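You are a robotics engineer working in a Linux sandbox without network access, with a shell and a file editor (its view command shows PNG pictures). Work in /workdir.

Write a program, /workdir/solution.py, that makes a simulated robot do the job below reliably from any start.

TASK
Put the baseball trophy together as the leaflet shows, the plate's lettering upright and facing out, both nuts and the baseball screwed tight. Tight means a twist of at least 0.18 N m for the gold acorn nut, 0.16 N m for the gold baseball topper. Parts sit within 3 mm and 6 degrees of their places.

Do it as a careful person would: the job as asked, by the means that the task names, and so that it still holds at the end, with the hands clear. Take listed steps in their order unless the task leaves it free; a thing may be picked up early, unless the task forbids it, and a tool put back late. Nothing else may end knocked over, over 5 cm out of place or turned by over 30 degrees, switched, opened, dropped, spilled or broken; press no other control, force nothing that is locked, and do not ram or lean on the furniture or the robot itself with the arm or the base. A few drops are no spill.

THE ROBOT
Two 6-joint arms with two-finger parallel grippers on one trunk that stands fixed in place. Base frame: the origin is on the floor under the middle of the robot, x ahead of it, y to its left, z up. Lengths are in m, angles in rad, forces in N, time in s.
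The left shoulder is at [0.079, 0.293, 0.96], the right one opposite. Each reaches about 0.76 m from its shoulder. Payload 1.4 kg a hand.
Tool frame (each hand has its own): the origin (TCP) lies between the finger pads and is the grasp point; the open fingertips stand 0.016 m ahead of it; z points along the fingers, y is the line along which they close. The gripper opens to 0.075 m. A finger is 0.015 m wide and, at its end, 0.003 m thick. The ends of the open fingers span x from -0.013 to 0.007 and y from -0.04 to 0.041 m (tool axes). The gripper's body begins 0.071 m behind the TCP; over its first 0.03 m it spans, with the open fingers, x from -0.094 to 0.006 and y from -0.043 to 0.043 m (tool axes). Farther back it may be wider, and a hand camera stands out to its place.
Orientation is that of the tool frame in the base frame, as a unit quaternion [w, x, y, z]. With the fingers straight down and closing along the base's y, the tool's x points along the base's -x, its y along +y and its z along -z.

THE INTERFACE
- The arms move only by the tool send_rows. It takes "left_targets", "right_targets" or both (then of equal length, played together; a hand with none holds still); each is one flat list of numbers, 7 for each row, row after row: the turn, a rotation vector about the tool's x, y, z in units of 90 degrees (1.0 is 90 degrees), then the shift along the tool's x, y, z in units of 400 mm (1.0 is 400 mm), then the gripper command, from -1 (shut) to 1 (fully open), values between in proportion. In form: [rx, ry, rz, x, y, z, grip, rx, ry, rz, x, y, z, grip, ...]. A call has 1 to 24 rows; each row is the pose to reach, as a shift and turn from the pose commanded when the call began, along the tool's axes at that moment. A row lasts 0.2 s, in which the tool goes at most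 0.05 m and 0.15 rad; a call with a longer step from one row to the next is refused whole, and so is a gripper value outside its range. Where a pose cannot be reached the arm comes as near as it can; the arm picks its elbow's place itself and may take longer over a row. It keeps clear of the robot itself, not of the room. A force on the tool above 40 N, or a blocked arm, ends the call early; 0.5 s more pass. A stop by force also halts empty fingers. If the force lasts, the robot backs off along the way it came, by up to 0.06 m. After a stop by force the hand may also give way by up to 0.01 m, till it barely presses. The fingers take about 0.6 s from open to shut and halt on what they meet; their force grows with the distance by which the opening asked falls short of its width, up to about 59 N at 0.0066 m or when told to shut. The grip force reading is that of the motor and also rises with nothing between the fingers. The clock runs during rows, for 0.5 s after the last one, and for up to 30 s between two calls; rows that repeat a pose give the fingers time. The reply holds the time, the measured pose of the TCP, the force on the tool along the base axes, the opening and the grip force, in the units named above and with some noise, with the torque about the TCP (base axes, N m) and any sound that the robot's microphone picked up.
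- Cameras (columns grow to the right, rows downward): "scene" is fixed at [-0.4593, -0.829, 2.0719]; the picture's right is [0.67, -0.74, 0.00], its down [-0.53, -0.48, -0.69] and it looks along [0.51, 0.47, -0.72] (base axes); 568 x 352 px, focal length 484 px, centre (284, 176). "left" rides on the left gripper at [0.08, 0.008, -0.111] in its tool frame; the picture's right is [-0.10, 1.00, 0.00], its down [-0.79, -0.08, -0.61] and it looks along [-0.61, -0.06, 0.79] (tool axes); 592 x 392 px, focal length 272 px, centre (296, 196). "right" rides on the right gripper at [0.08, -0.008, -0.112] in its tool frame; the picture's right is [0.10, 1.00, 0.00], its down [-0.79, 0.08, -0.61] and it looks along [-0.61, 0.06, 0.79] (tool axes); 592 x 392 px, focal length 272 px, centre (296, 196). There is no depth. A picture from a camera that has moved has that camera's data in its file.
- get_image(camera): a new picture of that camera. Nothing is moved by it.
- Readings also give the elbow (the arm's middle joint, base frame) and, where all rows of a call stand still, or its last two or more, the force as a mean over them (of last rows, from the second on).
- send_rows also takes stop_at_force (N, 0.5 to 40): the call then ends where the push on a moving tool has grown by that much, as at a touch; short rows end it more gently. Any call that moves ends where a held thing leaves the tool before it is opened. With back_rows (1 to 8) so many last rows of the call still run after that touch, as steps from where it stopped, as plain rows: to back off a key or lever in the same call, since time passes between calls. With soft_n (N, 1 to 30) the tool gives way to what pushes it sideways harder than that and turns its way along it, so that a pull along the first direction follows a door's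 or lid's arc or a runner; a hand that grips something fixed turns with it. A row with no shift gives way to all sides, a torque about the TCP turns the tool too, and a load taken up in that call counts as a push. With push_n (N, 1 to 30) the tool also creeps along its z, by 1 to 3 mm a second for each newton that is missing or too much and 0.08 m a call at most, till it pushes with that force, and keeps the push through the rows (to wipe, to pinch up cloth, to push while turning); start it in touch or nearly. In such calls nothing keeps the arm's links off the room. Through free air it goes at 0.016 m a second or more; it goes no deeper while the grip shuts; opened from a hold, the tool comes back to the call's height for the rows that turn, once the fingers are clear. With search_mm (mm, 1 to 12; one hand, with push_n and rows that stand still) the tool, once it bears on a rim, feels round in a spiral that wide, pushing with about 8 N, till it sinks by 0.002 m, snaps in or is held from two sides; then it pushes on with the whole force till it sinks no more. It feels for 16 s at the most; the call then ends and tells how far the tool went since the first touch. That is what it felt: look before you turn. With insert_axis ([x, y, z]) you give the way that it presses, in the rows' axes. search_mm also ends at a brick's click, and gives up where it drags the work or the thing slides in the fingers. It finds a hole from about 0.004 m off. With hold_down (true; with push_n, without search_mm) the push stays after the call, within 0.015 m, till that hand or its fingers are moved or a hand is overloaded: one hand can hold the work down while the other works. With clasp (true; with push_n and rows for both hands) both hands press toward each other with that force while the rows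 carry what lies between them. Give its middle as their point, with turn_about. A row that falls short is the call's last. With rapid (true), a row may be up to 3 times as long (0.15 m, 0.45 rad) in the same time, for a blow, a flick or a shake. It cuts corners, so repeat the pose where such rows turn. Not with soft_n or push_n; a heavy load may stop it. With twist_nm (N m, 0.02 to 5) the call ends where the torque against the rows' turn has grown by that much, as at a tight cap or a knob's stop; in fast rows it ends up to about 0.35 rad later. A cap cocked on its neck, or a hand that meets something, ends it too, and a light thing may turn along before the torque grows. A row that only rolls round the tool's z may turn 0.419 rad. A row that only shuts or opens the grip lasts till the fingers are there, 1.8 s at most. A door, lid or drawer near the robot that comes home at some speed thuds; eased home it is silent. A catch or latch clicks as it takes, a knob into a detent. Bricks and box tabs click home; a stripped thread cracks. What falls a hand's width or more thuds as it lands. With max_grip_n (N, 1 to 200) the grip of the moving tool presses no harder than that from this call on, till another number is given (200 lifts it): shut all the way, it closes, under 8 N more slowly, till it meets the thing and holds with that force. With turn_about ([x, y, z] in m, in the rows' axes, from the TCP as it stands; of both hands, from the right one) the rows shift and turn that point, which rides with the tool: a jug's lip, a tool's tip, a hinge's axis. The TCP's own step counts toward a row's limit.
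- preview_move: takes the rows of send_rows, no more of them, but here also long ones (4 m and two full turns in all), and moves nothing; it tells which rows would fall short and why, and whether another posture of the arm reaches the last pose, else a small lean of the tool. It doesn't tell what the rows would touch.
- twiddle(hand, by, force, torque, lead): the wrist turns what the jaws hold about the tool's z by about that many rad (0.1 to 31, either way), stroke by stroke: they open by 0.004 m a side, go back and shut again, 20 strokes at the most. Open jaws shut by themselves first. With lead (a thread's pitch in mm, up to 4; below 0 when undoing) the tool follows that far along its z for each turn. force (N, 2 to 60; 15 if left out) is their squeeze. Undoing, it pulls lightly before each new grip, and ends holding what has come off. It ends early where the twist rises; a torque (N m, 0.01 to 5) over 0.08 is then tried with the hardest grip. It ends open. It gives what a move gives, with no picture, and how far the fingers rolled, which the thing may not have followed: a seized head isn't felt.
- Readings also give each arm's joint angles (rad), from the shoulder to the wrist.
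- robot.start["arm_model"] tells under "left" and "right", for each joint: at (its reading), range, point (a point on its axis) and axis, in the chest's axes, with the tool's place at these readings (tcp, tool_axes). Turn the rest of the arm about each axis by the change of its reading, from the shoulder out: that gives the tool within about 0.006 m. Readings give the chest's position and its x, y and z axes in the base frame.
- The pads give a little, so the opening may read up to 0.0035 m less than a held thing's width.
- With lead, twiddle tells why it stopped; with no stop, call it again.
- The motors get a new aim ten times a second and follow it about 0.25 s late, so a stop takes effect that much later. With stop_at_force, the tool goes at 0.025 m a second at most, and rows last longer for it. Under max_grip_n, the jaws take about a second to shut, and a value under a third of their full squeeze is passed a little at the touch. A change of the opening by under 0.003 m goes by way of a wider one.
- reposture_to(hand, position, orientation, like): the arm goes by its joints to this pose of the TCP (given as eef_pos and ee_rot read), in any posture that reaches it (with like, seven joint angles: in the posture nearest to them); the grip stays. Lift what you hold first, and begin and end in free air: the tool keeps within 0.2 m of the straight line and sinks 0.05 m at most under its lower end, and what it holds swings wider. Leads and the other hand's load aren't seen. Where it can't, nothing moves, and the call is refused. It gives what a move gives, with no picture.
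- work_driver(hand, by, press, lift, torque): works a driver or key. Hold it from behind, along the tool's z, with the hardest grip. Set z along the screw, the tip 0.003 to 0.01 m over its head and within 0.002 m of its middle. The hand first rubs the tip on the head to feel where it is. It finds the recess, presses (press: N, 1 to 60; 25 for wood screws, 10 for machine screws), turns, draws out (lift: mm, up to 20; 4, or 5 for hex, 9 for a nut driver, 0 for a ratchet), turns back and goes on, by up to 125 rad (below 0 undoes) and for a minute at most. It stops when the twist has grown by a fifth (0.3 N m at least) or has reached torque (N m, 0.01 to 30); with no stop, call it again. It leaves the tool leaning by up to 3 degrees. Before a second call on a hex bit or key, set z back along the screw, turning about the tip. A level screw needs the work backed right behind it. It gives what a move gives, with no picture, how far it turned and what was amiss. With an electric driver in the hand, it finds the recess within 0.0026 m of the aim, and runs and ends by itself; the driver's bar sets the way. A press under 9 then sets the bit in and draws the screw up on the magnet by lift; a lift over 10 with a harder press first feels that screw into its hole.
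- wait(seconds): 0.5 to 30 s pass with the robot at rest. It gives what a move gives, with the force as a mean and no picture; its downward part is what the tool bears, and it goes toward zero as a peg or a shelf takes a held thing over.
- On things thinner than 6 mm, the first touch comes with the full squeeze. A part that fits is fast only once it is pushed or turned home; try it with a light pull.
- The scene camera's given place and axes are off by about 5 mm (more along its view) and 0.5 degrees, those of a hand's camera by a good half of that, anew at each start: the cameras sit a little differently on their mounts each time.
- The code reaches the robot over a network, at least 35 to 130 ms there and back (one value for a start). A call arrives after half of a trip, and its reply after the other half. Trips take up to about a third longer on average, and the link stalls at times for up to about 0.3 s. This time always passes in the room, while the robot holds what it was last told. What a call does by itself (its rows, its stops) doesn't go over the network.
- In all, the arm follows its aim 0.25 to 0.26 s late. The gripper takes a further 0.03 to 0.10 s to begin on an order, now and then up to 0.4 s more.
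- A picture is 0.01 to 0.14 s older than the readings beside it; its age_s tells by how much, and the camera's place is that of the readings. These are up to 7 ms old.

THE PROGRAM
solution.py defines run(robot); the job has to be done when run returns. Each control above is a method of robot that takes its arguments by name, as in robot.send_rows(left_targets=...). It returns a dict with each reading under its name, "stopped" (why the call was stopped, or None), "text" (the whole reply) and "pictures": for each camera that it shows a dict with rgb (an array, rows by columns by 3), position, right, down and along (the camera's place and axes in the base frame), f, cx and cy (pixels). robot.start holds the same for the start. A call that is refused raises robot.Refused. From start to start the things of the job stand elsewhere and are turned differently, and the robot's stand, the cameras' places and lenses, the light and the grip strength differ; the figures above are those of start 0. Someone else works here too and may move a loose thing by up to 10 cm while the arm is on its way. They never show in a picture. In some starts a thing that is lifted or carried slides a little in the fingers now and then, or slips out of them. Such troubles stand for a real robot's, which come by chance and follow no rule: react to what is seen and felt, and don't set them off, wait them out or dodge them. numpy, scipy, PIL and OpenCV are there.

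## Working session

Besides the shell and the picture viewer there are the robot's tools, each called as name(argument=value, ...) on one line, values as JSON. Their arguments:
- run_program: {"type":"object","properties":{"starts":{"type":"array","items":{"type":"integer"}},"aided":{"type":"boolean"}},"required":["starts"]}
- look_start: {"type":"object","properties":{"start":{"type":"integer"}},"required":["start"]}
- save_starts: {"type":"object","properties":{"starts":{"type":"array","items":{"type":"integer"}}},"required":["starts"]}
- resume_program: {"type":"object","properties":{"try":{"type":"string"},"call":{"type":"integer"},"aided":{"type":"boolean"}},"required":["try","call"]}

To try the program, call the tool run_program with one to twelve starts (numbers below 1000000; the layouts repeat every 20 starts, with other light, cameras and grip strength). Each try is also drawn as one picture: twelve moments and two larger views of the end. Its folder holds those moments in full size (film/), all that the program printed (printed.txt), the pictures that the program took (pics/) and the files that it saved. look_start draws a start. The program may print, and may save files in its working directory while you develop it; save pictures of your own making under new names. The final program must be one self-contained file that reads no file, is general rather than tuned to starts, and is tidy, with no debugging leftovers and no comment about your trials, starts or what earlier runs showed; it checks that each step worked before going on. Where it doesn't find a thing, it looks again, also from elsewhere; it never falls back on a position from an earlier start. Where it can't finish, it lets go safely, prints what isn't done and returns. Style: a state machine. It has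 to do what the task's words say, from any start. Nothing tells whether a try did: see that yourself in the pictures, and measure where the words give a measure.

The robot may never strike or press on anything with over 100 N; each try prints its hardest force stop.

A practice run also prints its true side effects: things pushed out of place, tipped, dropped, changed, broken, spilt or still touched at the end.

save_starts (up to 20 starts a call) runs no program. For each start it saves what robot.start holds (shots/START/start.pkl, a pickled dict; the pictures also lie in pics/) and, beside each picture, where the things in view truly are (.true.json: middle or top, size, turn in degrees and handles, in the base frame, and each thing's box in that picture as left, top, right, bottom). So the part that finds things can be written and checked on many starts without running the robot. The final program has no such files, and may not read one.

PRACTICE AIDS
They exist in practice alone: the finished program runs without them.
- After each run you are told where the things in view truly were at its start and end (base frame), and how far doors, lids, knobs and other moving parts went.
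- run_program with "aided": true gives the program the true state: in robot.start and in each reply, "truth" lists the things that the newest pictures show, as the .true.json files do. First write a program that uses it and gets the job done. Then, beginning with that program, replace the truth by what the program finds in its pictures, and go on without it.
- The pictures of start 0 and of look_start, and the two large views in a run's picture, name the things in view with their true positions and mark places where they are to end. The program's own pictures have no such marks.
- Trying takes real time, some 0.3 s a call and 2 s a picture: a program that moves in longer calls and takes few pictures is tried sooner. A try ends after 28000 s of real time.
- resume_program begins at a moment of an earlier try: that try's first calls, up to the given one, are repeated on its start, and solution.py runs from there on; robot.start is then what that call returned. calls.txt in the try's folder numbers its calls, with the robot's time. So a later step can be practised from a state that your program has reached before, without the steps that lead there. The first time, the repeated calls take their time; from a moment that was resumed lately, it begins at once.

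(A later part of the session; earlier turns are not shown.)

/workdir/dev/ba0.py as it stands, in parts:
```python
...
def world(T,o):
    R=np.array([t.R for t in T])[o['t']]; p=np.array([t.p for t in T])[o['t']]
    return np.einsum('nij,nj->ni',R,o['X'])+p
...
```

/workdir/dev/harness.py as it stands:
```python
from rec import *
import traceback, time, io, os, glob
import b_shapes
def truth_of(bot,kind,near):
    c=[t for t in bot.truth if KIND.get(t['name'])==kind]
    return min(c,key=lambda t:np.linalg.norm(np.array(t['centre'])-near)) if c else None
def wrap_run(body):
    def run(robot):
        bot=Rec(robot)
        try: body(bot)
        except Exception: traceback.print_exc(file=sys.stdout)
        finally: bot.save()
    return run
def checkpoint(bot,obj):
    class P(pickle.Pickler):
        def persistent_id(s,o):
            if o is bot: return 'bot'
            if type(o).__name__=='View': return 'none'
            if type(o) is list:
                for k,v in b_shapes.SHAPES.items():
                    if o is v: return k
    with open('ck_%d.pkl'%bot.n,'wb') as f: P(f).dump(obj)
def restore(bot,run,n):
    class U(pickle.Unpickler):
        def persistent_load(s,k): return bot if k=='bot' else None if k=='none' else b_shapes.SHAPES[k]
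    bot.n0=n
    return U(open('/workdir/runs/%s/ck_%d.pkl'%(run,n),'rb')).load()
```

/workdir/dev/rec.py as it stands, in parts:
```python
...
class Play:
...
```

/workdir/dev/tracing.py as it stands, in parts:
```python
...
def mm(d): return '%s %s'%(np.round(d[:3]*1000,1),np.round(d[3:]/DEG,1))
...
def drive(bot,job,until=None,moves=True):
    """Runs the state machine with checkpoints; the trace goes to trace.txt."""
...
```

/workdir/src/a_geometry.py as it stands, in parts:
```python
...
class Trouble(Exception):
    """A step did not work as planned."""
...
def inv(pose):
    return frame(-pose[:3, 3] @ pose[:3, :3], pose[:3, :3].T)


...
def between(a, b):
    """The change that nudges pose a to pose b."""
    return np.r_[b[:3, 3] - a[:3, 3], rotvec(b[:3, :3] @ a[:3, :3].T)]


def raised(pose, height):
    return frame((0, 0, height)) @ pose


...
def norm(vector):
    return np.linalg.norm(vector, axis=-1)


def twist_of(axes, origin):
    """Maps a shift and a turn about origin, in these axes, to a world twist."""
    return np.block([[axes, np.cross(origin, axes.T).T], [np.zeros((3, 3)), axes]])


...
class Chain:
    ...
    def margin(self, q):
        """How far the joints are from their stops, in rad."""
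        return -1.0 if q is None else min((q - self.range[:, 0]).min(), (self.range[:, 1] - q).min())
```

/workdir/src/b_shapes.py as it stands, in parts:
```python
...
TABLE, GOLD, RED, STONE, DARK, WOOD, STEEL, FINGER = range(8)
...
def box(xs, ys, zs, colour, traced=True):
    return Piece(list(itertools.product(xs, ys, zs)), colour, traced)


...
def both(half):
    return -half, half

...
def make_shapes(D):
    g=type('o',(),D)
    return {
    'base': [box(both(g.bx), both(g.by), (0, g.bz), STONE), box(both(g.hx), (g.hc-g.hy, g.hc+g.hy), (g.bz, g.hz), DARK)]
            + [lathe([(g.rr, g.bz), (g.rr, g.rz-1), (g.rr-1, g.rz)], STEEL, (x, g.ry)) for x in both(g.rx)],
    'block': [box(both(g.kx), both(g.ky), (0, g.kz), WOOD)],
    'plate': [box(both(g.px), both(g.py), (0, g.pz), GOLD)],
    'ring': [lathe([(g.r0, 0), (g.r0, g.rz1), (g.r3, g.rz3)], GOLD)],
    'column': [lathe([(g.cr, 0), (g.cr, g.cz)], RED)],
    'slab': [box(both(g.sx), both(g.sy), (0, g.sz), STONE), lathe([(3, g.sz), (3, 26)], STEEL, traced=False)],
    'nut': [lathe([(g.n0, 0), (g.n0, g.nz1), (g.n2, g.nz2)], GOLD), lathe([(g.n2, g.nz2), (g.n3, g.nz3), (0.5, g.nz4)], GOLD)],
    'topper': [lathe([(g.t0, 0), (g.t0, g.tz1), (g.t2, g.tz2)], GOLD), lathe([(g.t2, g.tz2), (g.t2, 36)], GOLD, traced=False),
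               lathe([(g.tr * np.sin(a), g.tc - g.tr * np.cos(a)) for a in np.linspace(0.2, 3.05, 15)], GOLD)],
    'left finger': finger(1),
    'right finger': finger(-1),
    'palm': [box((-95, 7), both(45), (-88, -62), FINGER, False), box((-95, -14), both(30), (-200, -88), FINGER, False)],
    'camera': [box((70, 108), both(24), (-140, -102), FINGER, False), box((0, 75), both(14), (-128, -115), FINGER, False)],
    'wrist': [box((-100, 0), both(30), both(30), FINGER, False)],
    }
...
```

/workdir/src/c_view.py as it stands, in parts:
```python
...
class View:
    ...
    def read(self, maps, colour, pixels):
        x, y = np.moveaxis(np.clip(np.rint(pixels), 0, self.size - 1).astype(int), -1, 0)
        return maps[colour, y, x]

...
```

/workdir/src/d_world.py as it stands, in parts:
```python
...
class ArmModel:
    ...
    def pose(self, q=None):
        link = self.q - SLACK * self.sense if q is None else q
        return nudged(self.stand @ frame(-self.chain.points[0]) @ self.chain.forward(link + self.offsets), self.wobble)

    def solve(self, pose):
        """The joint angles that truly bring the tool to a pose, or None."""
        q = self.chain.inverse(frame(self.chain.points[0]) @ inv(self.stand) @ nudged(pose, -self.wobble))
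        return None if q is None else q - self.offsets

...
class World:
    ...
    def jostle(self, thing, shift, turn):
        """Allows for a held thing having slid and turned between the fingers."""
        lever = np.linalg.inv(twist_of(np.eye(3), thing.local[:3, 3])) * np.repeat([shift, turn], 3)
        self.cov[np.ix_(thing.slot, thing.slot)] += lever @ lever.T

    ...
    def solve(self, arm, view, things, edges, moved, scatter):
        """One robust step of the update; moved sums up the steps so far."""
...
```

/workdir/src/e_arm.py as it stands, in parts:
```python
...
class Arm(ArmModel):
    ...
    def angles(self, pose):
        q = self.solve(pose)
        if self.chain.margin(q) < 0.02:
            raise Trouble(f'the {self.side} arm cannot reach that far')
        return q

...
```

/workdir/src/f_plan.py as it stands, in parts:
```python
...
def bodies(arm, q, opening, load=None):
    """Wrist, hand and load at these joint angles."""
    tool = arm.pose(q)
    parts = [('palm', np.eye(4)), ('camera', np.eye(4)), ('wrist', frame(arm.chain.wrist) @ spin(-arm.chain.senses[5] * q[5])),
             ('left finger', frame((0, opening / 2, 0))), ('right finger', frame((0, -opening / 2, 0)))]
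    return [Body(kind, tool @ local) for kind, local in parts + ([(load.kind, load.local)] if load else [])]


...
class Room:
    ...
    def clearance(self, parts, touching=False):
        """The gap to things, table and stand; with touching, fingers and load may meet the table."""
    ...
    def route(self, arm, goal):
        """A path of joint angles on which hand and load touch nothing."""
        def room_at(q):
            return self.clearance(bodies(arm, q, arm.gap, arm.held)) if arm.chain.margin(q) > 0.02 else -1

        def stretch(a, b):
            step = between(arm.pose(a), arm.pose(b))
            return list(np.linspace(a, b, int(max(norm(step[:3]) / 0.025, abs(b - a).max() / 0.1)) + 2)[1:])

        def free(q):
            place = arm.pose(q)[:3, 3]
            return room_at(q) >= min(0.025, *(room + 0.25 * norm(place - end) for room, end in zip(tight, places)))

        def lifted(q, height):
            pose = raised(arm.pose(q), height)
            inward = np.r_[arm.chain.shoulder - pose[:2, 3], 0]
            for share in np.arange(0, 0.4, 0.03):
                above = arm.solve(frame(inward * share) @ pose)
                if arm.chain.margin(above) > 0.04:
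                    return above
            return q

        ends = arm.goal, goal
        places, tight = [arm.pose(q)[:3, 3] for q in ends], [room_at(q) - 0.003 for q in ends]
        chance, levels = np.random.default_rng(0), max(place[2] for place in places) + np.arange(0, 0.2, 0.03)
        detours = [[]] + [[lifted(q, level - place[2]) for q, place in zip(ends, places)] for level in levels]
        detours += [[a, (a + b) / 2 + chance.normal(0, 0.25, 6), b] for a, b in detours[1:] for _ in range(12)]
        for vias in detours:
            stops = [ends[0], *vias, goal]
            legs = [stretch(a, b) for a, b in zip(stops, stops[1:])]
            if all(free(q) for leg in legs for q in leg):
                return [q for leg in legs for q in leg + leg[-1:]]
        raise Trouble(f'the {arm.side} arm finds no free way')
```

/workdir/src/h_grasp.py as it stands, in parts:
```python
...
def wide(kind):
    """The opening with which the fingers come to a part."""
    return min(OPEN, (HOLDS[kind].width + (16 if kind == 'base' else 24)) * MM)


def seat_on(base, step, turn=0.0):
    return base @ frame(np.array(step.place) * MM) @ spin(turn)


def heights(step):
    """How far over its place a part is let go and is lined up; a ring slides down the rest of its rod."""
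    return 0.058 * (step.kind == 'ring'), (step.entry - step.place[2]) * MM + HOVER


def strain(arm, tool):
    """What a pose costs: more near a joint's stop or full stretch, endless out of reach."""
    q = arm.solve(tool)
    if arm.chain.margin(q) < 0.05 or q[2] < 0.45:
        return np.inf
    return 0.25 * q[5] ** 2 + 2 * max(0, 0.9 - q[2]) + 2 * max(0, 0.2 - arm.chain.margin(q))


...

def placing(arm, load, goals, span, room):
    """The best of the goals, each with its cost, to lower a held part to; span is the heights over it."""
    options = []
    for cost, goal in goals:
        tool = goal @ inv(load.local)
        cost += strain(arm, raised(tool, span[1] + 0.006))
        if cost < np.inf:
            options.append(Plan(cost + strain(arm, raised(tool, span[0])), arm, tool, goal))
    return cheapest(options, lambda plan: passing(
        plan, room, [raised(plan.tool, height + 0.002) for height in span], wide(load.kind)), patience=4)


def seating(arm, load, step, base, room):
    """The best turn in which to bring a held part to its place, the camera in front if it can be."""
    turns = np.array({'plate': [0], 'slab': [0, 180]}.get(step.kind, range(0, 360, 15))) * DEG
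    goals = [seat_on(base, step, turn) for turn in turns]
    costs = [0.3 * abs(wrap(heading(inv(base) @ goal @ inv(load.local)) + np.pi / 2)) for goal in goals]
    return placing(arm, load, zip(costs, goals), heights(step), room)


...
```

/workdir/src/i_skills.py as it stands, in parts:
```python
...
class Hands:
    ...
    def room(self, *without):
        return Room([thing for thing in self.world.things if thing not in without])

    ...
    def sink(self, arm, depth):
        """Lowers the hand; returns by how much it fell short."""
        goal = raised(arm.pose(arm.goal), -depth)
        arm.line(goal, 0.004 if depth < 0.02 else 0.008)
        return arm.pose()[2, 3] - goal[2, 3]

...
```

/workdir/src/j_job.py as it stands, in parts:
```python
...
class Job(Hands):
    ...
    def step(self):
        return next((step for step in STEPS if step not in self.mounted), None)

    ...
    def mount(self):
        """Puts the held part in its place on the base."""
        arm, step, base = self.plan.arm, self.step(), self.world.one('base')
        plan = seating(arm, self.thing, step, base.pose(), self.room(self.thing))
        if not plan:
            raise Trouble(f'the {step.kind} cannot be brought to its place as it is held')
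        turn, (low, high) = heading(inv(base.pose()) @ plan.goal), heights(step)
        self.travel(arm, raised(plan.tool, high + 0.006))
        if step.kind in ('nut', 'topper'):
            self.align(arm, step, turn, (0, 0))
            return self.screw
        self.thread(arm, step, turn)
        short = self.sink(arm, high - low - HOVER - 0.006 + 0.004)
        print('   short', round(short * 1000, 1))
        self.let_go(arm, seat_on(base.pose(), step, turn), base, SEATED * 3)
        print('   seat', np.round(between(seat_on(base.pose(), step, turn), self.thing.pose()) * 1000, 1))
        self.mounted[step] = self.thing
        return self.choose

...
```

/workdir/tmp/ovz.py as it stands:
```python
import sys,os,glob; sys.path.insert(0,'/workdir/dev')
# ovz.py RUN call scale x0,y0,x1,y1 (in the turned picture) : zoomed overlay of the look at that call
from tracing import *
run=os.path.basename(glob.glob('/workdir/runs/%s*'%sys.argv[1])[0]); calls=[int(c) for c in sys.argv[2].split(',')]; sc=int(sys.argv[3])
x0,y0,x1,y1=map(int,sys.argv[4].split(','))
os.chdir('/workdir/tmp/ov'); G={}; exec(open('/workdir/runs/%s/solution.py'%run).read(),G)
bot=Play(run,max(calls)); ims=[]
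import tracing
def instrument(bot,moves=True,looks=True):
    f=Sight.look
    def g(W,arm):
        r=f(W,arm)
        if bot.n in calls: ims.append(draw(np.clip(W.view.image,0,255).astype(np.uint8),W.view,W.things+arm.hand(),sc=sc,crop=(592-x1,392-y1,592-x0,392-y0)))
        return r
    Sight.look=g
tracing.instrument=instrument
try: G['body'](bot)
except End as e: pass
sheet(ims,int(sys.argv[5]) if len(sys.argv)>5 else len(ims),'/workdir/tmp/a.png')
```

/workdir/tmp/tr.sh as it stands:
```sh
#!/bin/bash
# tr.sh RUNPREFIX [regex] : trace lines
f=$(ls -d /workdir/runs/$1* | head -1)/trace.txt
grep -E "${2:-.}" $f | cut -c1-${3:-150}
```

View /workdir/tmp/a.png

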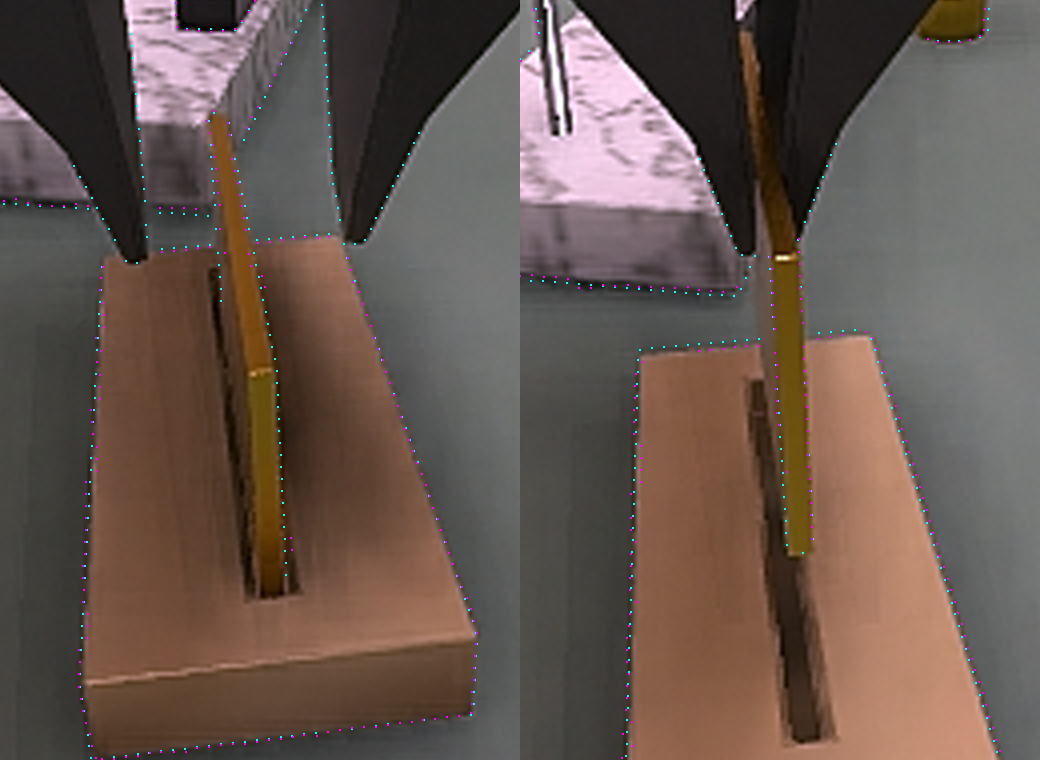

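```bash
cd /workdir; python3 - <<'E'
p='src/b_shapes.py'; s=open(p).read()
s=s.replace("""    'plate': [box(both(g.px), both(g.py), (0, g.pz), GOLD)],
""","""    'plate': [box(both(35), both(1.5), (39.5, 40), GOLD), box((-35, -34.5), both(1.5), (0, 40), GOLD),
              box((34.5, 35), both(1.5), (0, 40), GOLD), box(both(34.5), both(1.5), (0, 39.5), DARK, traced=False)],
""")
open(p,'w').write(s)
p='src/d_world.py'; s=open(p).read()
s=s.replace("""        lever = np.linalg.inv(twist_of(np.eye(3), thing.local[:3, 3])) * np.repeat([shift, turn], 3)
""","""        askew = turn / 6 if thing.kind in ('plate', 'base') else turn
        lever = np.linalg.inv(twist_of(np.eye(3), thing.local[:3, 3])) * [shift, shift / 4, shift, askew, turn, askew]
""")
open(p,'w').write(s)
E

```

```text
(no output)
```

resume_program(try="017_start16", call=42, aided=true)

```text
start 16: the program ran to its end; ended at 98 s after 11 calls; force stops 0; side effects: tr plate is still touched; picture: runs/019_start16/film.png
truly, at the start (base frame, m): lettered plate middle [0.286, -0.038, 0.744], turned -67.0 degrees; gold foot ring middle [0.383, 0.056, 0.728], turned 62.0 degrees; red column middle [0.5, -0.027, 0.762], turned 62.0 degrees; gold foot ring middle [0.46, -0.351, 0.728], turned 31.0 degrees; red column middle [0.331, -0.389, 0.762], turned -89.0 degrees; marble top slab middle [0.412, -0.507, 0.733], turned -95.0 degrees; gold acorn nut middle [0.554, 0.052, 0.74], turned 52.0 degrees; gold acorn nut middle [0.302, -0.296, 0.74], turned -144.0 degrees; gold baseball topper middle [0.498, 0.228, 0.763], turned -95.0 degrees; slotted block middle [0.286, -0.038, 0.726], turned -67.0 degrees; marble trophy base middle [0.433, -0.162, 0.796], turned -93.0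 degrees; leaflet middle [0.713, -0.184, 0.853], turned -95.0 degrees
truly, at the end (base frame, m): lettered plate middle [0.287, -0.04, 0.78], turned -66.0 degrees; gold foot ring middle [0.383, 0.056, 0.728], turned 62.0 degrees; red column middle [0.5, -0.027, 0.762], turned 62.0 degrees; gold foot ring middle [0.46, -0.351, 0.728], turned 31.0 degrees; red column middle [0.331, -0.389, 0.762], turned -89.0 degrees; marble top slab middle [0.412, -0.507, 0.733], turned -95.0 degrees; gold acorn nut middle [0.554, 0.052, 0.74], turned 52.0 degrees; gold acorn nut middle [0.302, -0.296, 0.74], turned -144.0 degrees; gold baseball topper middle [0.498, 0.228, 0.763], turned -95.0 degrees; slotted block middle [0.285, -0.037, 0.726], turned -67.0 degrees; marble trophy base middle [0.37, -0.199, 0.796], turned -84.0 degrees; leaflet middle [0.713, -0.184, 0.853], turned -95.0 degrees
    raise Trouble(f'the {step.kind} cannot be brought to its place as it is held')
a_geometry.Trouble: the plate cannot be brought to its place as it is held
```

```bash
cd /workdir; tmp/tr.sh 019 . 170 | head -13; cat > tmp/ld.py <<'E'
import sys,os,glob; sys.path.insert(0,'/workdir/dev')
from tracing import *
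def load(prefix,n=None):
    run=os.path.basename(glob.glob('/workdir/runs/%s*'%prefix)[0])
    if n is None: n=max(int(f.split('_')[-1][:-4]) for f in glob.glob('/workdir/runs/%s/ck_*.pkl'%run))
    bot=Play(run); return restore(bot,run,n)
E
cat > tmp/t20.py <<'E'
from ld import *
job=load('019'); arm=job.plan.arm; base=job.world.one('base'); T=job.thing; step=job.step()
goal=seat_on(base.pose(),step); tool=goal@inv(T.local)
print('plan goal',mm(between(job.plan.goal,goal)))
for h in (0,0.014,0.02):
    t=raised(tool,h+0.002); q=arm.solve(t); print(h,strain(arm,t),q,arm.chain.margin(q))
    R=job.room(T)
    print([(k,round(R.clearance([(k,p)],True)*1000,1)) for k,p in bodies(arm,q,wide('plate'))])
E
cd tmp; python3 t20.py
```

```text
== 42 fetch plate left [ 0.29 -0.04] tilt 30 mount [ 0.34 -0.2 ]
44 follow l err [-2.   1.2 -1.6] [ 0.5 -0.   0.2] trim [0 0 0 0 0 0] F [ 2. -0.  1.]
45 look l ba0.76 bl0.79 pl0.95 co0.95 sl1.00 
46 follow l err [-1.3  2.  -1.6] [0.4 0.1 0.1] trim [0 0 0 0 0 0] F [ 1. -3. -1.]
47 look l ba0.83 bl0.83 pl0.85 co0.99 ri1.00 sl1.00 
49 settle l err [-0.4 -0.8  0.8] [-0.3 -0.1  0.1] trim [ 0  0 -2 -1 -1  0] F [2. 0. 2.]
50 follow l err [-1.5  0.6 -0.6] [0.1 0.1 0. ] trim [ 0  0 -2 -1 -1  0] F [0. 0. 2.]
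51 grip gap 2.2 60.2
52 follow l err [-0.5 -1.  -1. ] [-0.  -0.2  0. ] trim [ 0  0 -2 -1 -1  0] F [-0. -0. -2.]
53 look l ba0.91 bl0.72 pl0.92 co0.95 ri0.92 | held [13.9  0.1 33.6] [  0.2   0.4 -66.1]
== 53 mount
Traceback (most recent call last):
  File "/workdir/dev/tracing.py", line 39, in drive
plan goal [-0.2 -0.2 -0.1] [ 0. -0. -0.]
0 0.028557044674658458 [ 1.04  1.05  1.04  0.51  1.36 -0.34] 1.0094060373937124
[('palm', np.float64(3.1)), ('camera', np.float64(23.7)), ('wrist', 30.0), ('left finger', np.float64(6.9)), ('right finger', np.float64(11.6))]
0.014 0.028633327797578025 [ 1.04  1.03  1.03  0.55  1.36 -0.34] 0.9824520175802645
[('palm', np.float64(3.1)), ('camera', np.float64(23.7)), ('wrist', 30.0), ('left finger', np.float64(12.5)), ('right finger', np.float64(21.3))]
0.02 0.028666047155173083 [ 1.04  1.02  1.02  0.57  1.36 -0.34] 0.9650307576978012
[('palm', np.float64(6.1)), ('camera', np.float64(28.2)), ('wrist', 30.0), ('left finger', np.float64(11.8)), ('right finger', 30.0)]
```

```bash
cd /workdir; python3 - <<'E'
p='src/h_grasp.py'; s=open(p).read()
s=s.replace("def placing(arm, load, goals, span, room):","def placing(arm, load, goals, span, room, need=0.004):")
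s=s.replace("for height in span], wide(load.kind)), patience=4)","for height in span], wide(load.kind), need=need), patience=4)")
s=s.replace("def seating(arm, load, step, base, room):","def seating(arm, load, step, base, room, need=0.004):")
s=s.replace("return placing(arm, load, zip(costs, goals), heights(step), room)","return placing(arm, load, zip(costs, goals), heights(step), room, need)")
open(p,'w').write(s)
p='src/j_job.py'; s=open(p).read()
s=s.replace("plan = seating(arm, self.thing, step, base.pose(), self.room(self.thing))","plan = seating(arm, self.thing, step, base.pose(), self.room(self.thing), need=0)")
open(p,'w').write(s)
E
cat > tmp/res.sh <<'E'
#!/bin/bash
# res.sh RUNPREFIX CALL [until-expression]
r=$(basename $(ls -d /workdir/runs/$1* | head -1))
cat > /workdir/solution.py <<F
import sys; sys.path.insert(0,'/workdir/dev')
from tracing import *
def body(bot):
    drive(bot,restore(bot,'$r',$2),until=lambda job:${3:-False})
run=wrap_run(body)
F
echo $r; ls /workdir/runs/$r/ck_* | sed 's/.*ck_//;s/.pkl//' | sort -n | tr '\n' ' '
E
chmod +x tmp/res.sh; tmp/res.sh 019 53; tail -3 runs/019_start16/calls.txt | cut -c1-200
```

```text
019_start16
42 53 51 95.7 s send_rows
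52 97.5 s send_rows
53 97.6 s get_image
```

resume_program(try="019_start16", call=53, aided=true)

```text
start 16: the program ran to its end; ended at 313 s after 118 calls; force stops 0; side effects: none; picture: runs/020_start16/film.png
truly, at the start (base frame, m): lettered plate middle [0.286, -0.038, 0.744], turned -67.0 degrees; gold foot ring middle [0.383, 0.056, 0.728], turned 62.0 degrees; red column middle [0.5, -0.027, 0.762], turned 62.0 degrees; gold foot ring middle [0.46, -0.351, 0.728], turned 31.0 degrees; red column middle [0.331, -0.389, 0.762], turned -89.0 degrees; marble top slab middle [0.412, -0.507, 0.733], turned -95.0 degrees; gold acorn nut middle [0.554, 0.052, 0.74], turned 52.0 degrees; gold acorn nut middle [0.302, -0.296, 0.74], turned -144.0 degrees; gold baseball topper middle [0.498, 0.228, 0.763], turned -95.0 degrees; slotted block middle [0.286, -0.038, 0.726], turned -67.0 degrees; marble trophy base middle [0.433, -0.162, 0.796], turned -93.0 degrees; leaflet middle [0.713, -0.184, 0.853], turned -95.0 degrees
truly, at the end (base frame, m): lettered plate middle [0.34, -0.201, 0.766], turned -84.0 degrees; gold foot ring middle [0.386, -0.259, 0.752], turned 83.0 degrees; red column middle [0.385, -0.26, 0.802], turned 141.0 degrees; gold foot ring middle [0.373, -0.136, 0.752], turned 37.0 degrees; red column middle [0.374, -0.135, 0.802], turned -69.0 degrees; marble top slab middle [0.379, -0.197, 0.858], turned -84.0 degrees; gold acorn nut middle [0.554, 0.052, 0.74], turned 52.0 degrees; gold acorn nut middle [0.302, -0.296, 0.74], turned -144.0 degrees; gold baseball topper middle [0.498, 0.228, 0.763], turned -95.0 degrees; marble trophy base middle [0.37, -0.199, 0.796], turned -84.0 degrees; slotted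 block middle [0.285, -0.037, 0.726], turned -67.0 degrees; folded grey jeans middle [0.48, 0.607, 0.76], turned -92.0 degrees; leaflet middle [0.713, -0.184, 0.853], turned -95.0 degrees; folded grey jeans middle [0.488, 0.608, 0.733], turned -95.0 degrees
    raise Trouble(f'the {arm.side} arm finds no free way')
a_geometry.Trouble: the right arm finds no free way
```

```bash
cd /workdir; tmp/tr.sh 020 '^==|align|short|seat|grip' 120; tmp/tr.sh 020 File 120 | tail -5; ls runs/020_start16/film
```

```text
== 53 mount
   align [ 0.8  0.6 -5.2] [-0.5  0.1 -0.4]
   align [-0.4 -0.5  0.8] [ 0.2 -0.3 -0.1]
   short 1.2
   short 4.6
62 grip gap 27.0 0.2
   seat [-0.1  0.3 -0.6  3.7 -1.5 -0.8]
== 64 choose
== 64 fetch ring right [ 0.46 -0.35] tilt 0 mount [ 0.38 -0.14]
73 grip gap 40.7 60.4
== 75 mount
   align [ 1.7 -2.1 -5.7] [-0.1  0.3 -0.2]
   align [0.5 0.1 0.7] [ 0.2  0.3 -0.2]
   short 1.2
   short -0.2
83 grip gap 65.5 0.1
   seat [ 0.3  0.1 -0.2 -1.5  1.4  0. ]
== 85 choose
== 85 fetch ring right [0.38 0.06] tilt 0 mount [ 0.39 -0.26]
93 grip gap 39.8 59.7
== 95 mount
   align [ 0.7  3.1 -5.2] [ 0.3  0.4 -0. ]
   align [-0.1 -0.2 -0.9] [-0.3  0.4  0.3]
   short 1.1
   short 1.0
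105 grip gap 65.8 0.0
   seat [ 0.1  0.2 -0.   0.5 -1.  -0. ]
== 107 choose
== 107 fetch column right [ 0.34 -0.39] tilt 0 mount [ 0.38 -0.14]
115 grip gap 28.0 59.9
== 117 mount
   align [ 3.  -1.6 -2.8] [ 0.  -1.8 -0.1]
   align [0.2 0.9 0.6] [-0.  -0.1 -0. ]
   short 0.6
   short 8.0
126 grip gap 54.3 0.0
   seat [ 0.4  0.8 -0.4  0.3  5.9  0. ]
== 128 choose
== 128 fetch column right [ 0.5  -0.03] tilt 0 mount [ 0.39 -0.26]
137 grip gap 28.4 60.2
== 139 mount
   align [ 1.1  3.2 -7.4] [ 0.3  1.3 -0.1]
   align [-0.3 -0.2  0.7] [ 0.  -0.2 -0.1]
   short -0.2
   short 4.5
148 grip gap 54.1 0.1
   seat [-0.6 -0.8 -0.6 -3.4 -1.6 -0. ]
== 150 choose
== 150 fetch slab right [ 0.42 -0.51] tilt 0 mount [ 0.38 -0.2 ]
157 grip gap 4.6 60.1
== 159 mount
   align [ 0.4 -2.4  5.9] [-0.3 -0.8 -0.1]
   align [-0.6  0.   0.6] [ 0.2  0.3 -0.2]
   short -1.5
   short 3.3
169 grip gap 29.8 0.0
   seat [-0.7  0.6 -1.2  1.9  8.8  0.6]
== 171 choose
== 171 fetch nut right [ 0.3 -0.3] tilt 0 mount [ 0.38 -0.14]
  File "/workdir/src/j_job.py", line 97, in fetch
  File "/workdir/src/i_skills.py", line 54, in take
  File "/workdir/src/i_skills.py", line 35, in travel
  File "/workdir/src/i_skills.py", line 39, in glide
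  File "/workdir/src/f_plan.py", line 83, in route
00_78s.png
01_91s.png
02_105s.png
03_123s.png
04_139s.png
05_156s.png
06_185s.png
07_207s.png
08_232s.png
09_261s.png
10_291s.png
11_313s.png
```

```bash
cd /workdir; python3 tmp/ovz.py 020 55,171 2 100,60,500,392 >/dev/null; tmp/tr.sh 020 '' 150 | sed -n '1,14p'; tmp/tr.sh 020 '' 150 | grep -A22 '== 117'
```

```text
== 53 mount
54 follow l err [-1.5  0.5  0.1] [ 0.2  0.1 -0.1] trim [0 0 0 0 0 0] F [-0. -1.  1.]
55 look l ba0.71 nu1.00 ri0.97 pl0.81 | held [13.9  0.1 33.6] [  0.5   0.3 -83.3]
   align [ 0.8  0.6 -5.2] [-0.5  0.1 -0.4]
58 settle l err [ 0.6  0.9 -0.7] [-0.2  0.3  0. ] trim [-2  0 -6  3  0  0] F [ 1. -1.  0.]
59 look l ba0.76 nu0.98 ri1.00 pl0.86 | held [13.9  0.1 33.6] [ -0.4   0.1 -83.6]
   align [-0.4 -0.5  0.8] [ 0.2 -0.3 -0.1]
60 follow l err [0.1 0.2 1.2] [-0.1  0.3 -0.1] trim [-2  0 -6  3  0  0] F [0. 1. 1.]
   short 1.2
61 follow l err [-0.   0.   4.6] [-0.   0.2 -0.1] trim [-2  0 -6  3  0  0] F [1. 0. 4.]
   short 4.6
62 grip gap 27.0 0.2
63 follow l err [ 0.1 -0.2 -1.3] [ 0.1  0.  -0.5] trim [0 0 0 0 0 0] F [-1.  1. -2.]
64 look l ba0.85 co1.00 nu0.90 ri1.00 sl0.90 pl0.87 
== 117 mount
118 follow r err [-0.6  2.  -1.8] [0.  0.6 0. ] trim [0 0 0 0 0 0] F [5. 2. 1.]
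119 look r ba0.93 bl0.98 co0.66 co0.97 ri1.00 ri1.00 to1.00 sl1.00 nu0.97 pl0.80 | held [ 0.3 -0.1 60.6] [ 0.4  1.8 21.4]
   align [ 3.  -1.6 -2.8] [ 0.  -1.8 -0.1]
122 settle r err [ 0.3 -0.7 -0.1] [ 0.1 -0.1 -0. ] trim [-1 -3 -2  2  2  0] F [-1. -1.  1.]
123 look r ba0.94 bl0.98 co0.69 co1.00 ri1.00 ri1.00 to1.00 sl0.97 nu0.97 pl0.69 | held [ 0.2 -0.1 60.9] [ 0.1  0.1 21.3]
   align [0.2 0.9 0.6] [-0.  -0.1 -0. ]
124 follow r err [-0.4 -0.2  0.6] [ 0.1  0.1 -0. ] trim [-1 -3 -2  2  2  0] F [-0. -1.  1.]
   short 0.6
125 follow r err [-0.3  0.9  8. ] [ 0.1 -0.2  0. ] trim [-1 -3 -2  2  2  0] F [0. 0. 7.]
   short 8.0
126 grip gap 54.3 0.0
127 follow r err [-1.7  1.  -0.8] [0.1 0.4 0.1] trim [0 0 0 0 0 0] F [-0. -1. -1.]
128 look r ba0.85 bl0.99 pl0.97 co0.83 ri0.92 ri1.00 to0.94 
   seat [ 0.4  0.8 -0.4  0.3  5.9  0. ]
== 128 choose
== 128 fetch column right [ 0.5  -0.03] tilt 0 mount [ 0.39 -0.26]
130 follow r err [-1.8  1.   0.2] [0.3 0.4 0.2] trim [0 0 0 0 0 0] F [-5. -4.  0.]
131 look r ba0.77 bl0.96 co0.81 co0.96 ri0.97 nu0.94 pl0.00 
132 follow r err [0.1 2.7 3.1] [ 0.4 -0.   0.2] trim [0 0 0 0 0 0] F [ 1. -1.  1.]
133 look r ba0.83 bl0.85 co0.76 co0.98 ri0.93 ri0.83 nu0.95 pl0.00 
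135 settle r err [0.2 0.9 0.4] [ 0.2 -0.  -0.1] trim [-1  1 -1  3  0  1] F [-1.  0.  0.]
136 follow r err [-1.6  0.4 -0.3] [-0.   0.3  0.1] trim [-1  1 -1  3  0  1] F [-0. -0.  2.]
```

View /workdir/tmp/a.png

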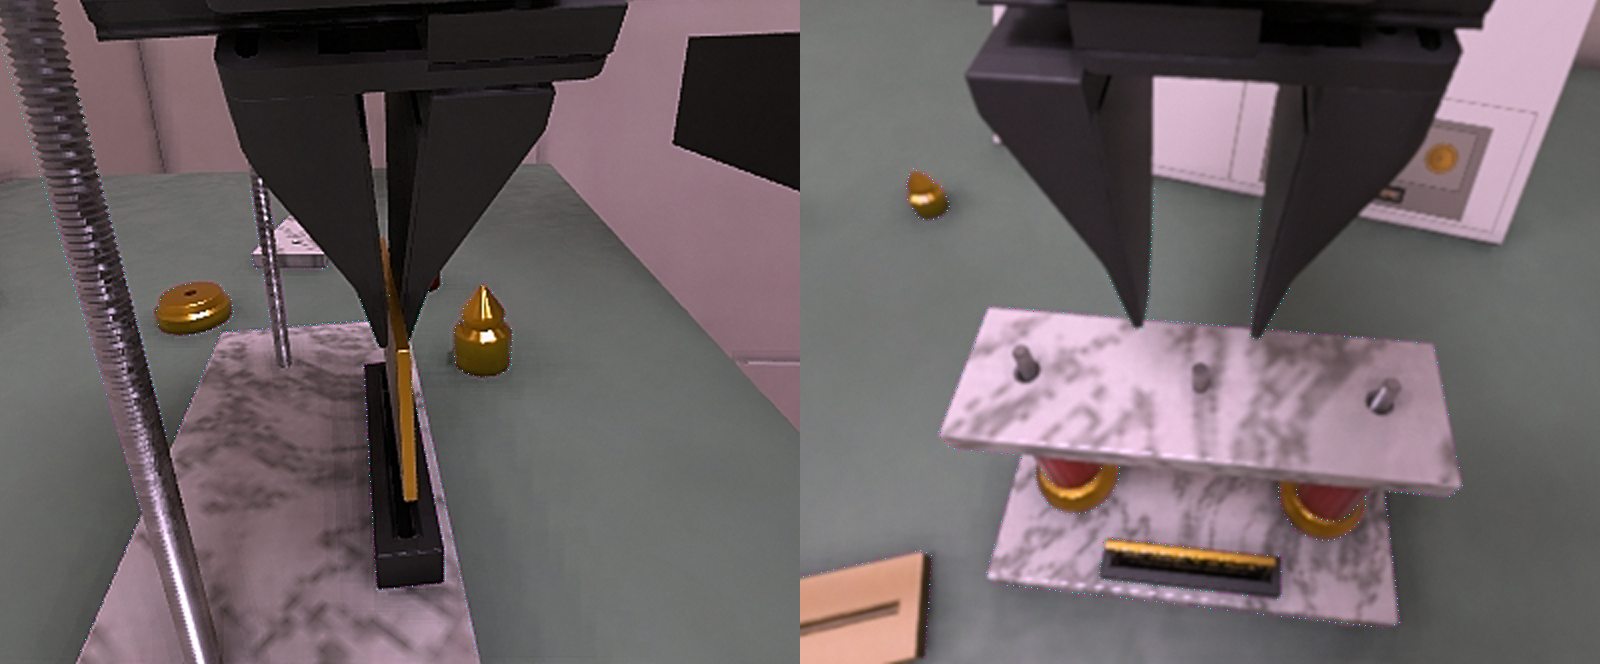

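```bash
cd /workdir; cat > tmp/t20.py <<'E'
from ld import *
job=load('020'); arm=job.plan.arm; T=job.thing
arm.opening=wide(T.kind)
R=job.room(); goal=arm.angles(raised(job.plan.tool,BACK_OFF))
print(arm.goal,goal,arm.pose(arm.goal)[:3,3],arm.pose(goal)[:3,3],arm.gap)
for q in np.linspace(arm.goal,goal,8):
    print(arm.pose(q)[:3,3],[(k[:6],round(float(R.clearance([(k,p)]))*1000)) for k,p in bodies(arm,q,arm.gap)])
for h in (0,.05,.1,.15,.2,.25):
    q=arm.solve(raised(arm.pose(goal),h)); print(h,q,q is not None and [(k[:6],round(float(R.clearance([(k,p)]))*1000)) for k,p in bodies(arm,q,arm.gap)])
E
cd tmp; python3 t20.py
```

```text
[0.28 0.45 1.52 1.19 1.57 0.18] [-0.14  0.28  2.35  0.54  1.58  1.17] [ 0.38 -0.2   0.92] [ 0.3  -0.3   0.79] 0.0298
[ 0.38 -0.2   0.92] [('palm', 30), ('camera', 30), ('wrist', 30), ('left f', 30), ('right ', 30)]
[ 0.38 -0.21  0.9 ] [('palm', 30), ('camera', 30), ('wrist', 30), ('left f', 13), ('right ', 26)]
[ 0.37 -0.23  0.88] [('palm', 30), ('camera', 30), ('wrist', 30), ('left f', 7), ('right ', 7)]
[ 0.36 -0.25  0.86] [('palm', 30), ('camera', 30), ('wrist', 30), ('left f', -2), ('right ', 0)]
[ 0.35 -0.26  0.84] [('palm', 30), ('camera', 30), ('wrist', 30), ('left f', -6), ('right ', 9)]
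[ 0.34 -0.27  0.82] [('palm', 14), ('camera', 30), ('wrist', 30), ('left f', -7), ('right ', 30)]
[ 0.32 -0.29  0.8 ] [('palm', 11), ('camera', 30), ('wrist', 30), ('left f', 1), ('right ', 30)]
[ 0.3  -0.3   0.79] [('palm', 17), ('camera', 30), ('wrist', 30), ('left f', 17), ('right ', 17)]
0 [-0.14  0.28  2.35  0.54  1.58  1.17] [('palm', 17), ('camera', 30), ('wrist', 30), ('left f', 17), ('right ', 17)]
0.05 [-0.14  0.14  2.27  0.76  1.58  1.17] [('palm', 30), ('camera', 30), ('wrist', 30), ('left f', 30), ('right ', 30)]
0.1 [-0.14  0.04  2.15  0.98  1.58  1.17] [('palm', 30), ('camera', 30), ('wrist', 30), ('left f', 30), ('right ', 30)]
0.15 [-0.14 -0.01  2.    1.19  1.58  1.17] [('palm', 30), ('camera', 30), ('wrist', 30), ('left f', 30), ('right ', 30)]
0.2 [-0.14 -0.03  1.82  1.38  1.58  1.17] [('palm', 30), ('camera', 30), ('wrist', 30), ('left f', 30), ('right ', 30)]
0.25 [-0.14 -0.    1.59  1.58  1.58  1.17] [('palm', 30), ('camera', 30), ('wrist', 30), ('left f', 30), ('right ', 30)]
```

```bash
cd /workdir; python3 - <<'E'
p='src/f_plan.py'; s=open(p).read()
old=s[s.index("        def room_at(q):"):s.index("        def stretch(a, b):")]
s=s.replace(old,"""        def room_at(q):
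            opening = arm.gap if arm.held else max(arm.gap, arm.opening)
            return self.clearance(bodies(arm, q, opening, arm.held)) if arm.chain.margin(q) > 0.02 else -1

""")
old=s[s.index("        def free(q):"):s.index("        def lifted(q, height):")]
s=s.replace(old,"""        def free(q, need):
            place = arm.pose(q)[:3, 3]
            return room_at(q) >= min(need, *(room + 8 * need * norm(place - end) for room, end in zip(tight, places)))

""")
old=s[s.index("        detours += [[a, (a + b)"):s.index("        raise Trouble(f'the {arm.side} arm finds no free way')")]
s=s.replace(old,"""        swerves = [[a, (a + b) / 2 + chance.normal(0, 0.25, 6), b] for a, b in detours[1:] for _ in range(10)]
        for need, choices in ((0.025, detours), (0.014, detours), (0.02, swerves), (0.006, detours + swerves)):
            for vias in choices:
                stops = [ends[0], *vias, goal]
                legs = [stretch(a, b) for a, b in zip(stops, stops[1:])]
                if all(free(q, need) for leg in legs for q in leg):
                    return [q for leg in legs for q in leg + leg[-1:]]
""")
open(p,'w').write(s)
E
tmp/res.sh 020 171
```

```text
020_start16
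53 64 75 85 95 107 117 128 139 150 159 171 
```

resume_program(try="020_start16", call=171, aided=true)

```text
start 16: the program ran to its end; ended at 345 s after 17 calls; force stops 0; side effects: tr nut2 is still touched; picture: runs/021_start16/film.png
truly, at the start (base frame, m): lettered plate middle [0.286, -0.038, 0.744], turned -67.0 degrees; gold foot ring middle [0.383, 0.056, 0.728], turned 62.0 degrees; red column middle [0.5, -0.027, 0.762], turned 62.0 degrees; gold foot ring middle [0.46, -0.351, 0.728], turned 31.0 degrees; red column middle [0.331, -0.389, 0.762], turned -89.0 degrees; marble top slab middle [0.412, -0.507, 0.733], turned -95.0 degrees; gold acorn nut middle [0.554, 0.052, 0.74], turned 52.0 degrees; gold acorn nut middle [0.302, -0.296, 0.74], turned -144.0 degrees; gold baseball topper middle [0.498, 0.228, 0.763], turned -95.0 degrees; slotted block middle [0.286, -0.038, 0.726], turned -67.0 degrees; marble trophy base middle [0.433, -0.162, 0.796], turned -93.0 degrees; leaflet middle [0.713, -0.184, 0.853], turned -95.0 degrees
truly, at the end (base frame, m): lettered plate middle [0.339, -0.201, 0.766], turned -84.0 degrees; gold foot ring middle [0.386, -0.259, 0.752], turned 83.0 degrees; red column middle [0.385, -0.259, 0.802], turned 140.0 degrees; gold foot ring middle [0.373, -0.136, 0.752], turned 37.0 degrees; red column middle [0.374, -0.135, 0.802], turned -68.0 degrees; marble top slab middle [0.379, -0.197, 0.858], turned -84.0 degrees; gold acorn nut middle [0.554, 0.052, 0.74], turned 52.0 degrees; gold acorn nut middle [0.375, -0.137, 0.894], turned -63.0 degrees; gold baseball topper middle [0.498, 0.228, 0.763], turned -95.0 degrees; marble trophy base middle [0.37, -0.199, 0.796], turned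 -84.0 degrees; slotted block middle [0.285, -0.037, 0.726], turned -67.0 degrees; folded grey jeans middle [0.48, 0.607, 0.76], turned -92.0 degrees; leaflet middle [0.713, -0.184, 0.853], turned -95.0 degrees; folded grey jeans middle [0.488, 0.608, 0.733], turned -95.0 degrees
   align [0.5 0.6 0.2] [-0.1  0.4  0.1]
== 188 screw
```

```bash
cd /workdir; tmp/tr.sh 021 '' 170; python3 tmp/ovz.py 021 180,188 4 220,170,380,330 >/dev/null; cat > tmp/t20.py <<'E'
from ld import *
job=load('021'); arm=job.plan.arm; T=job.thing
print(T.place()*1000, job.world.one('base').place()*1000, job.world.one('slab').place()*1000, arm.q)
bot=Play('021_start16')
for n,a,r in bot.log[-8:]:
    for t in r.get('truth',[]):
        if 'nut' in t['name'] and t['centre'][2]>0.76 or 'base' in t['name']: print(n,t)
E
cd tmp; python3 t20.py | tail -3
```

```text
== 171 fetch nut right [ 0.3 -0.3] tilt 0 mount [ 0.38 -0.14]
173 follow r err [-1.9 -1.8 -1.3] [-0.2  0.5 -0.5] trim [0 0 0 0 0 0] F [-0.  1.  2.]
174 look r ba0.93 pl0.97 co0.72 nu0.92 ri0.85 
175 follow r err [-2.5  0.7 -1.6] [ 0.2  0.4 -0.2] trim [0 0 0 0 0 0] F [0. 0. 2.]
176 look r ba0.95 pl1.00 co0.66 nu0.96 ri0.82 
178 settle r err [-0.9  0.8 -0.6] [ 0.   0.2 -0. ] trim [-2 -3 -1 -2 -2 -1] F [ 0. -1.  0.]
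179 follow r err [-0.7  0.9 -0.5] [ 0.   0.2 -0. ] trim [-2 -3 -1 -2 -2 -1] F [1. 0. 2.]
180 grip gap 25.7 60.2
181 follow r err [2.9 0.5 0.6] [-0.1 -0.5  0. ] trim [-2 -3 -1 -2 -2 -1] F [ 0. -1. -2.]
182 look r ba0.97 pl0.98 co0.83 nu0.95 ri0.88 | held [-1.6 -0.3 17.5] [-0.9 -0.  -0.3]
== 182 mount
184 follow r err [-0.5  1.  -1.5] [0.3 0.3 0.1] trim [0 0 0 0 0 0] F [-3. -2. -2.]
185 look r ba0.89 bl0.98 pl0.94 co0.59 nu0.77 ri0.93 ri0.80 to1.00 sl0.96 nu0.94 | held [-0.8  0.4 16.1] [ 1.1 -1.5 81.6]
   align [ 3.  -2.  -4.5] [-1.6  0.4 -0.4]
187 settle r err [ 0.2 -0.3 -0.9] [ 0.1  0.3 -0.1] trim [-5 -5  0 -1  0 -1] F [-1. -1.  1.]
188 look r ba0.90 bl0.97 pl0.97 co0.67 nu0.80 ri1.00 ri0.84 to1.00 sl0.97 nu0.94 | held [-0.5  0.4 15.6] [-0.1 -0.4 81.1]
   align [0.5 0.6 0.2] [-0.1  0.4  0.1]
== 188 screw
get_image {'name': 'gold acorn nut', 'centre': [0.375, -0.137, 0.894], 'size': [0.027, 0.027, 0.04], 'yaw': -63.0, 'tilt': 3, 'foot_top_z': [0.874, 0.915]}
get_image {'name': 'gold baseball topper', 'centre': [0.498, 0.228, 0.763], 'size': [0.054, 0.054, 0.087], 'yaw': -95.0, 'tilt': 0, 'foot_top_z': [0.72, 0.807]}
get_image {'name': 'marble trophy base', 'centre': [0.37, -0.199, 0.796], 'size': [0.19, 0.085, 0.151], 'yaw': -84.0, 'tilt': 0, 'foot_top_z': [0.72, 0.871]}
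```

View /workdir/tmp/a.png

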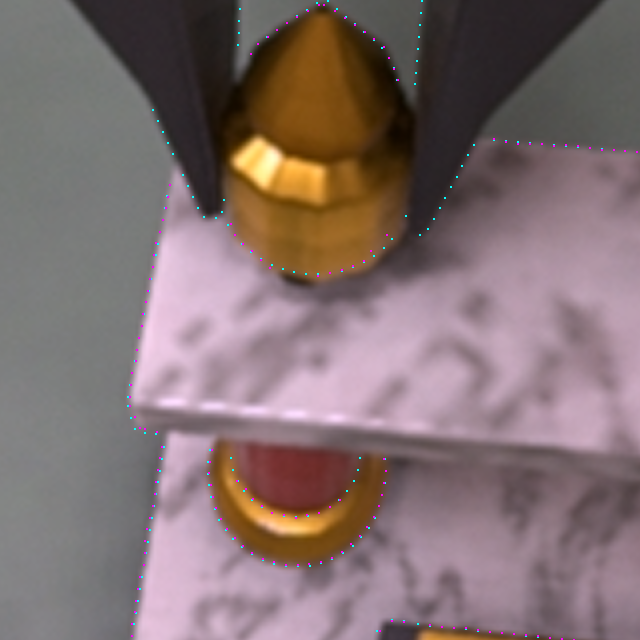

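```bash
cd /workdir; python3 tmp/ovz.py 021 176,182,185 5 245,170,355,290 >/dev/null; cat > tmp/t20.py <<'E'
from ld import *
bot=Play('021_start16')
for k,(n,a,r) in enumerate(bot.log):
    for t in r.get('truth',[]):
        if 'nut' in t['name'] and t['centre'][0]<0.5 and n=='get_image': print(171+k,t['centre'],t['tilt'],t['foot_top_z'],t['yaw'])
E
cd tmp; python3 t20.py
```

```text
174 [0.302, -0.296, 0.74] 0 [0.72, 0.76] -144.0
176 [0.302, -0.296, 0.74] 0 [0.72, 0.76] -144.0
182 [0.304, -0.297, 0.777] 1 [0.757, 0.797] -144.0
185 [0.372, -0.134, 0.899] 2 [0.879, 0.92] -63.0
188 [0.375, -0.137, 0.894] 3 [0.874, 0.915] -63.0
```

View /workdir/tmp/a.png

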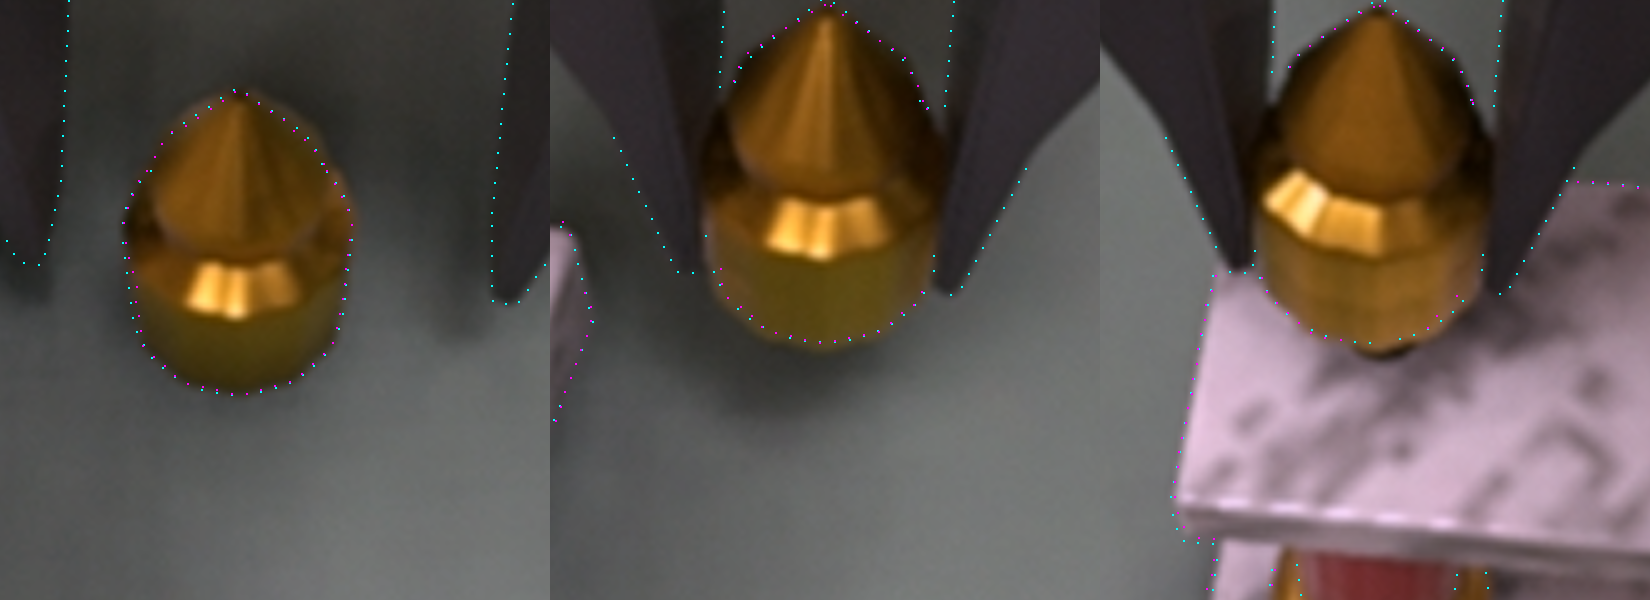

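```bash
cd /workdir; cat > solution.py <<'E'
import sys; sys.path.insert(0,'/workdir/dev')
from tracing import *
def body(bot):
    job=restore(bot,'021_start16',188); arm=job.plan.arm
    def show(tag):
        r=bot.last; t=[t for t in bot.truth if 'nut' in t['name'] and t['centre'][2]>0.8]
        print(tag,bot.n,'t %.0f'%r['time_s'],np.round(arm.pose()[:3,3]*1000,1),'q5 %.2f'%arm.q[5],'F',np.round(r['right_force'],1),'M',np.round(r['right_moment'],2),'gap %.1f'%(arm.gap*1000),[(x['centre'],x['yaw'],x['tilt']) for x in t])
    show('start')
    for k in range(4):
        print('short',job.sink(arm,0.005)); bot.get_image(camera='right'); show('sunk')
        if arm.pose()[2,3]-arm.pose(arm.goal)[2,3]>0.003: break
    for k in range(2):
        r=arm.read(bot.twiddle(hand='right',by=12.0,force=15,torque=0.25,lead=1.0)); print(r['text'][:100]); print({k:v for k,v in r.items() if not k.startswith(('left','right','chest','truth','pictures','text'))}); bot.get_image(camera='right'); show('twiddled')
run=wrap_run(body)
E
```

```text
(no output)
```

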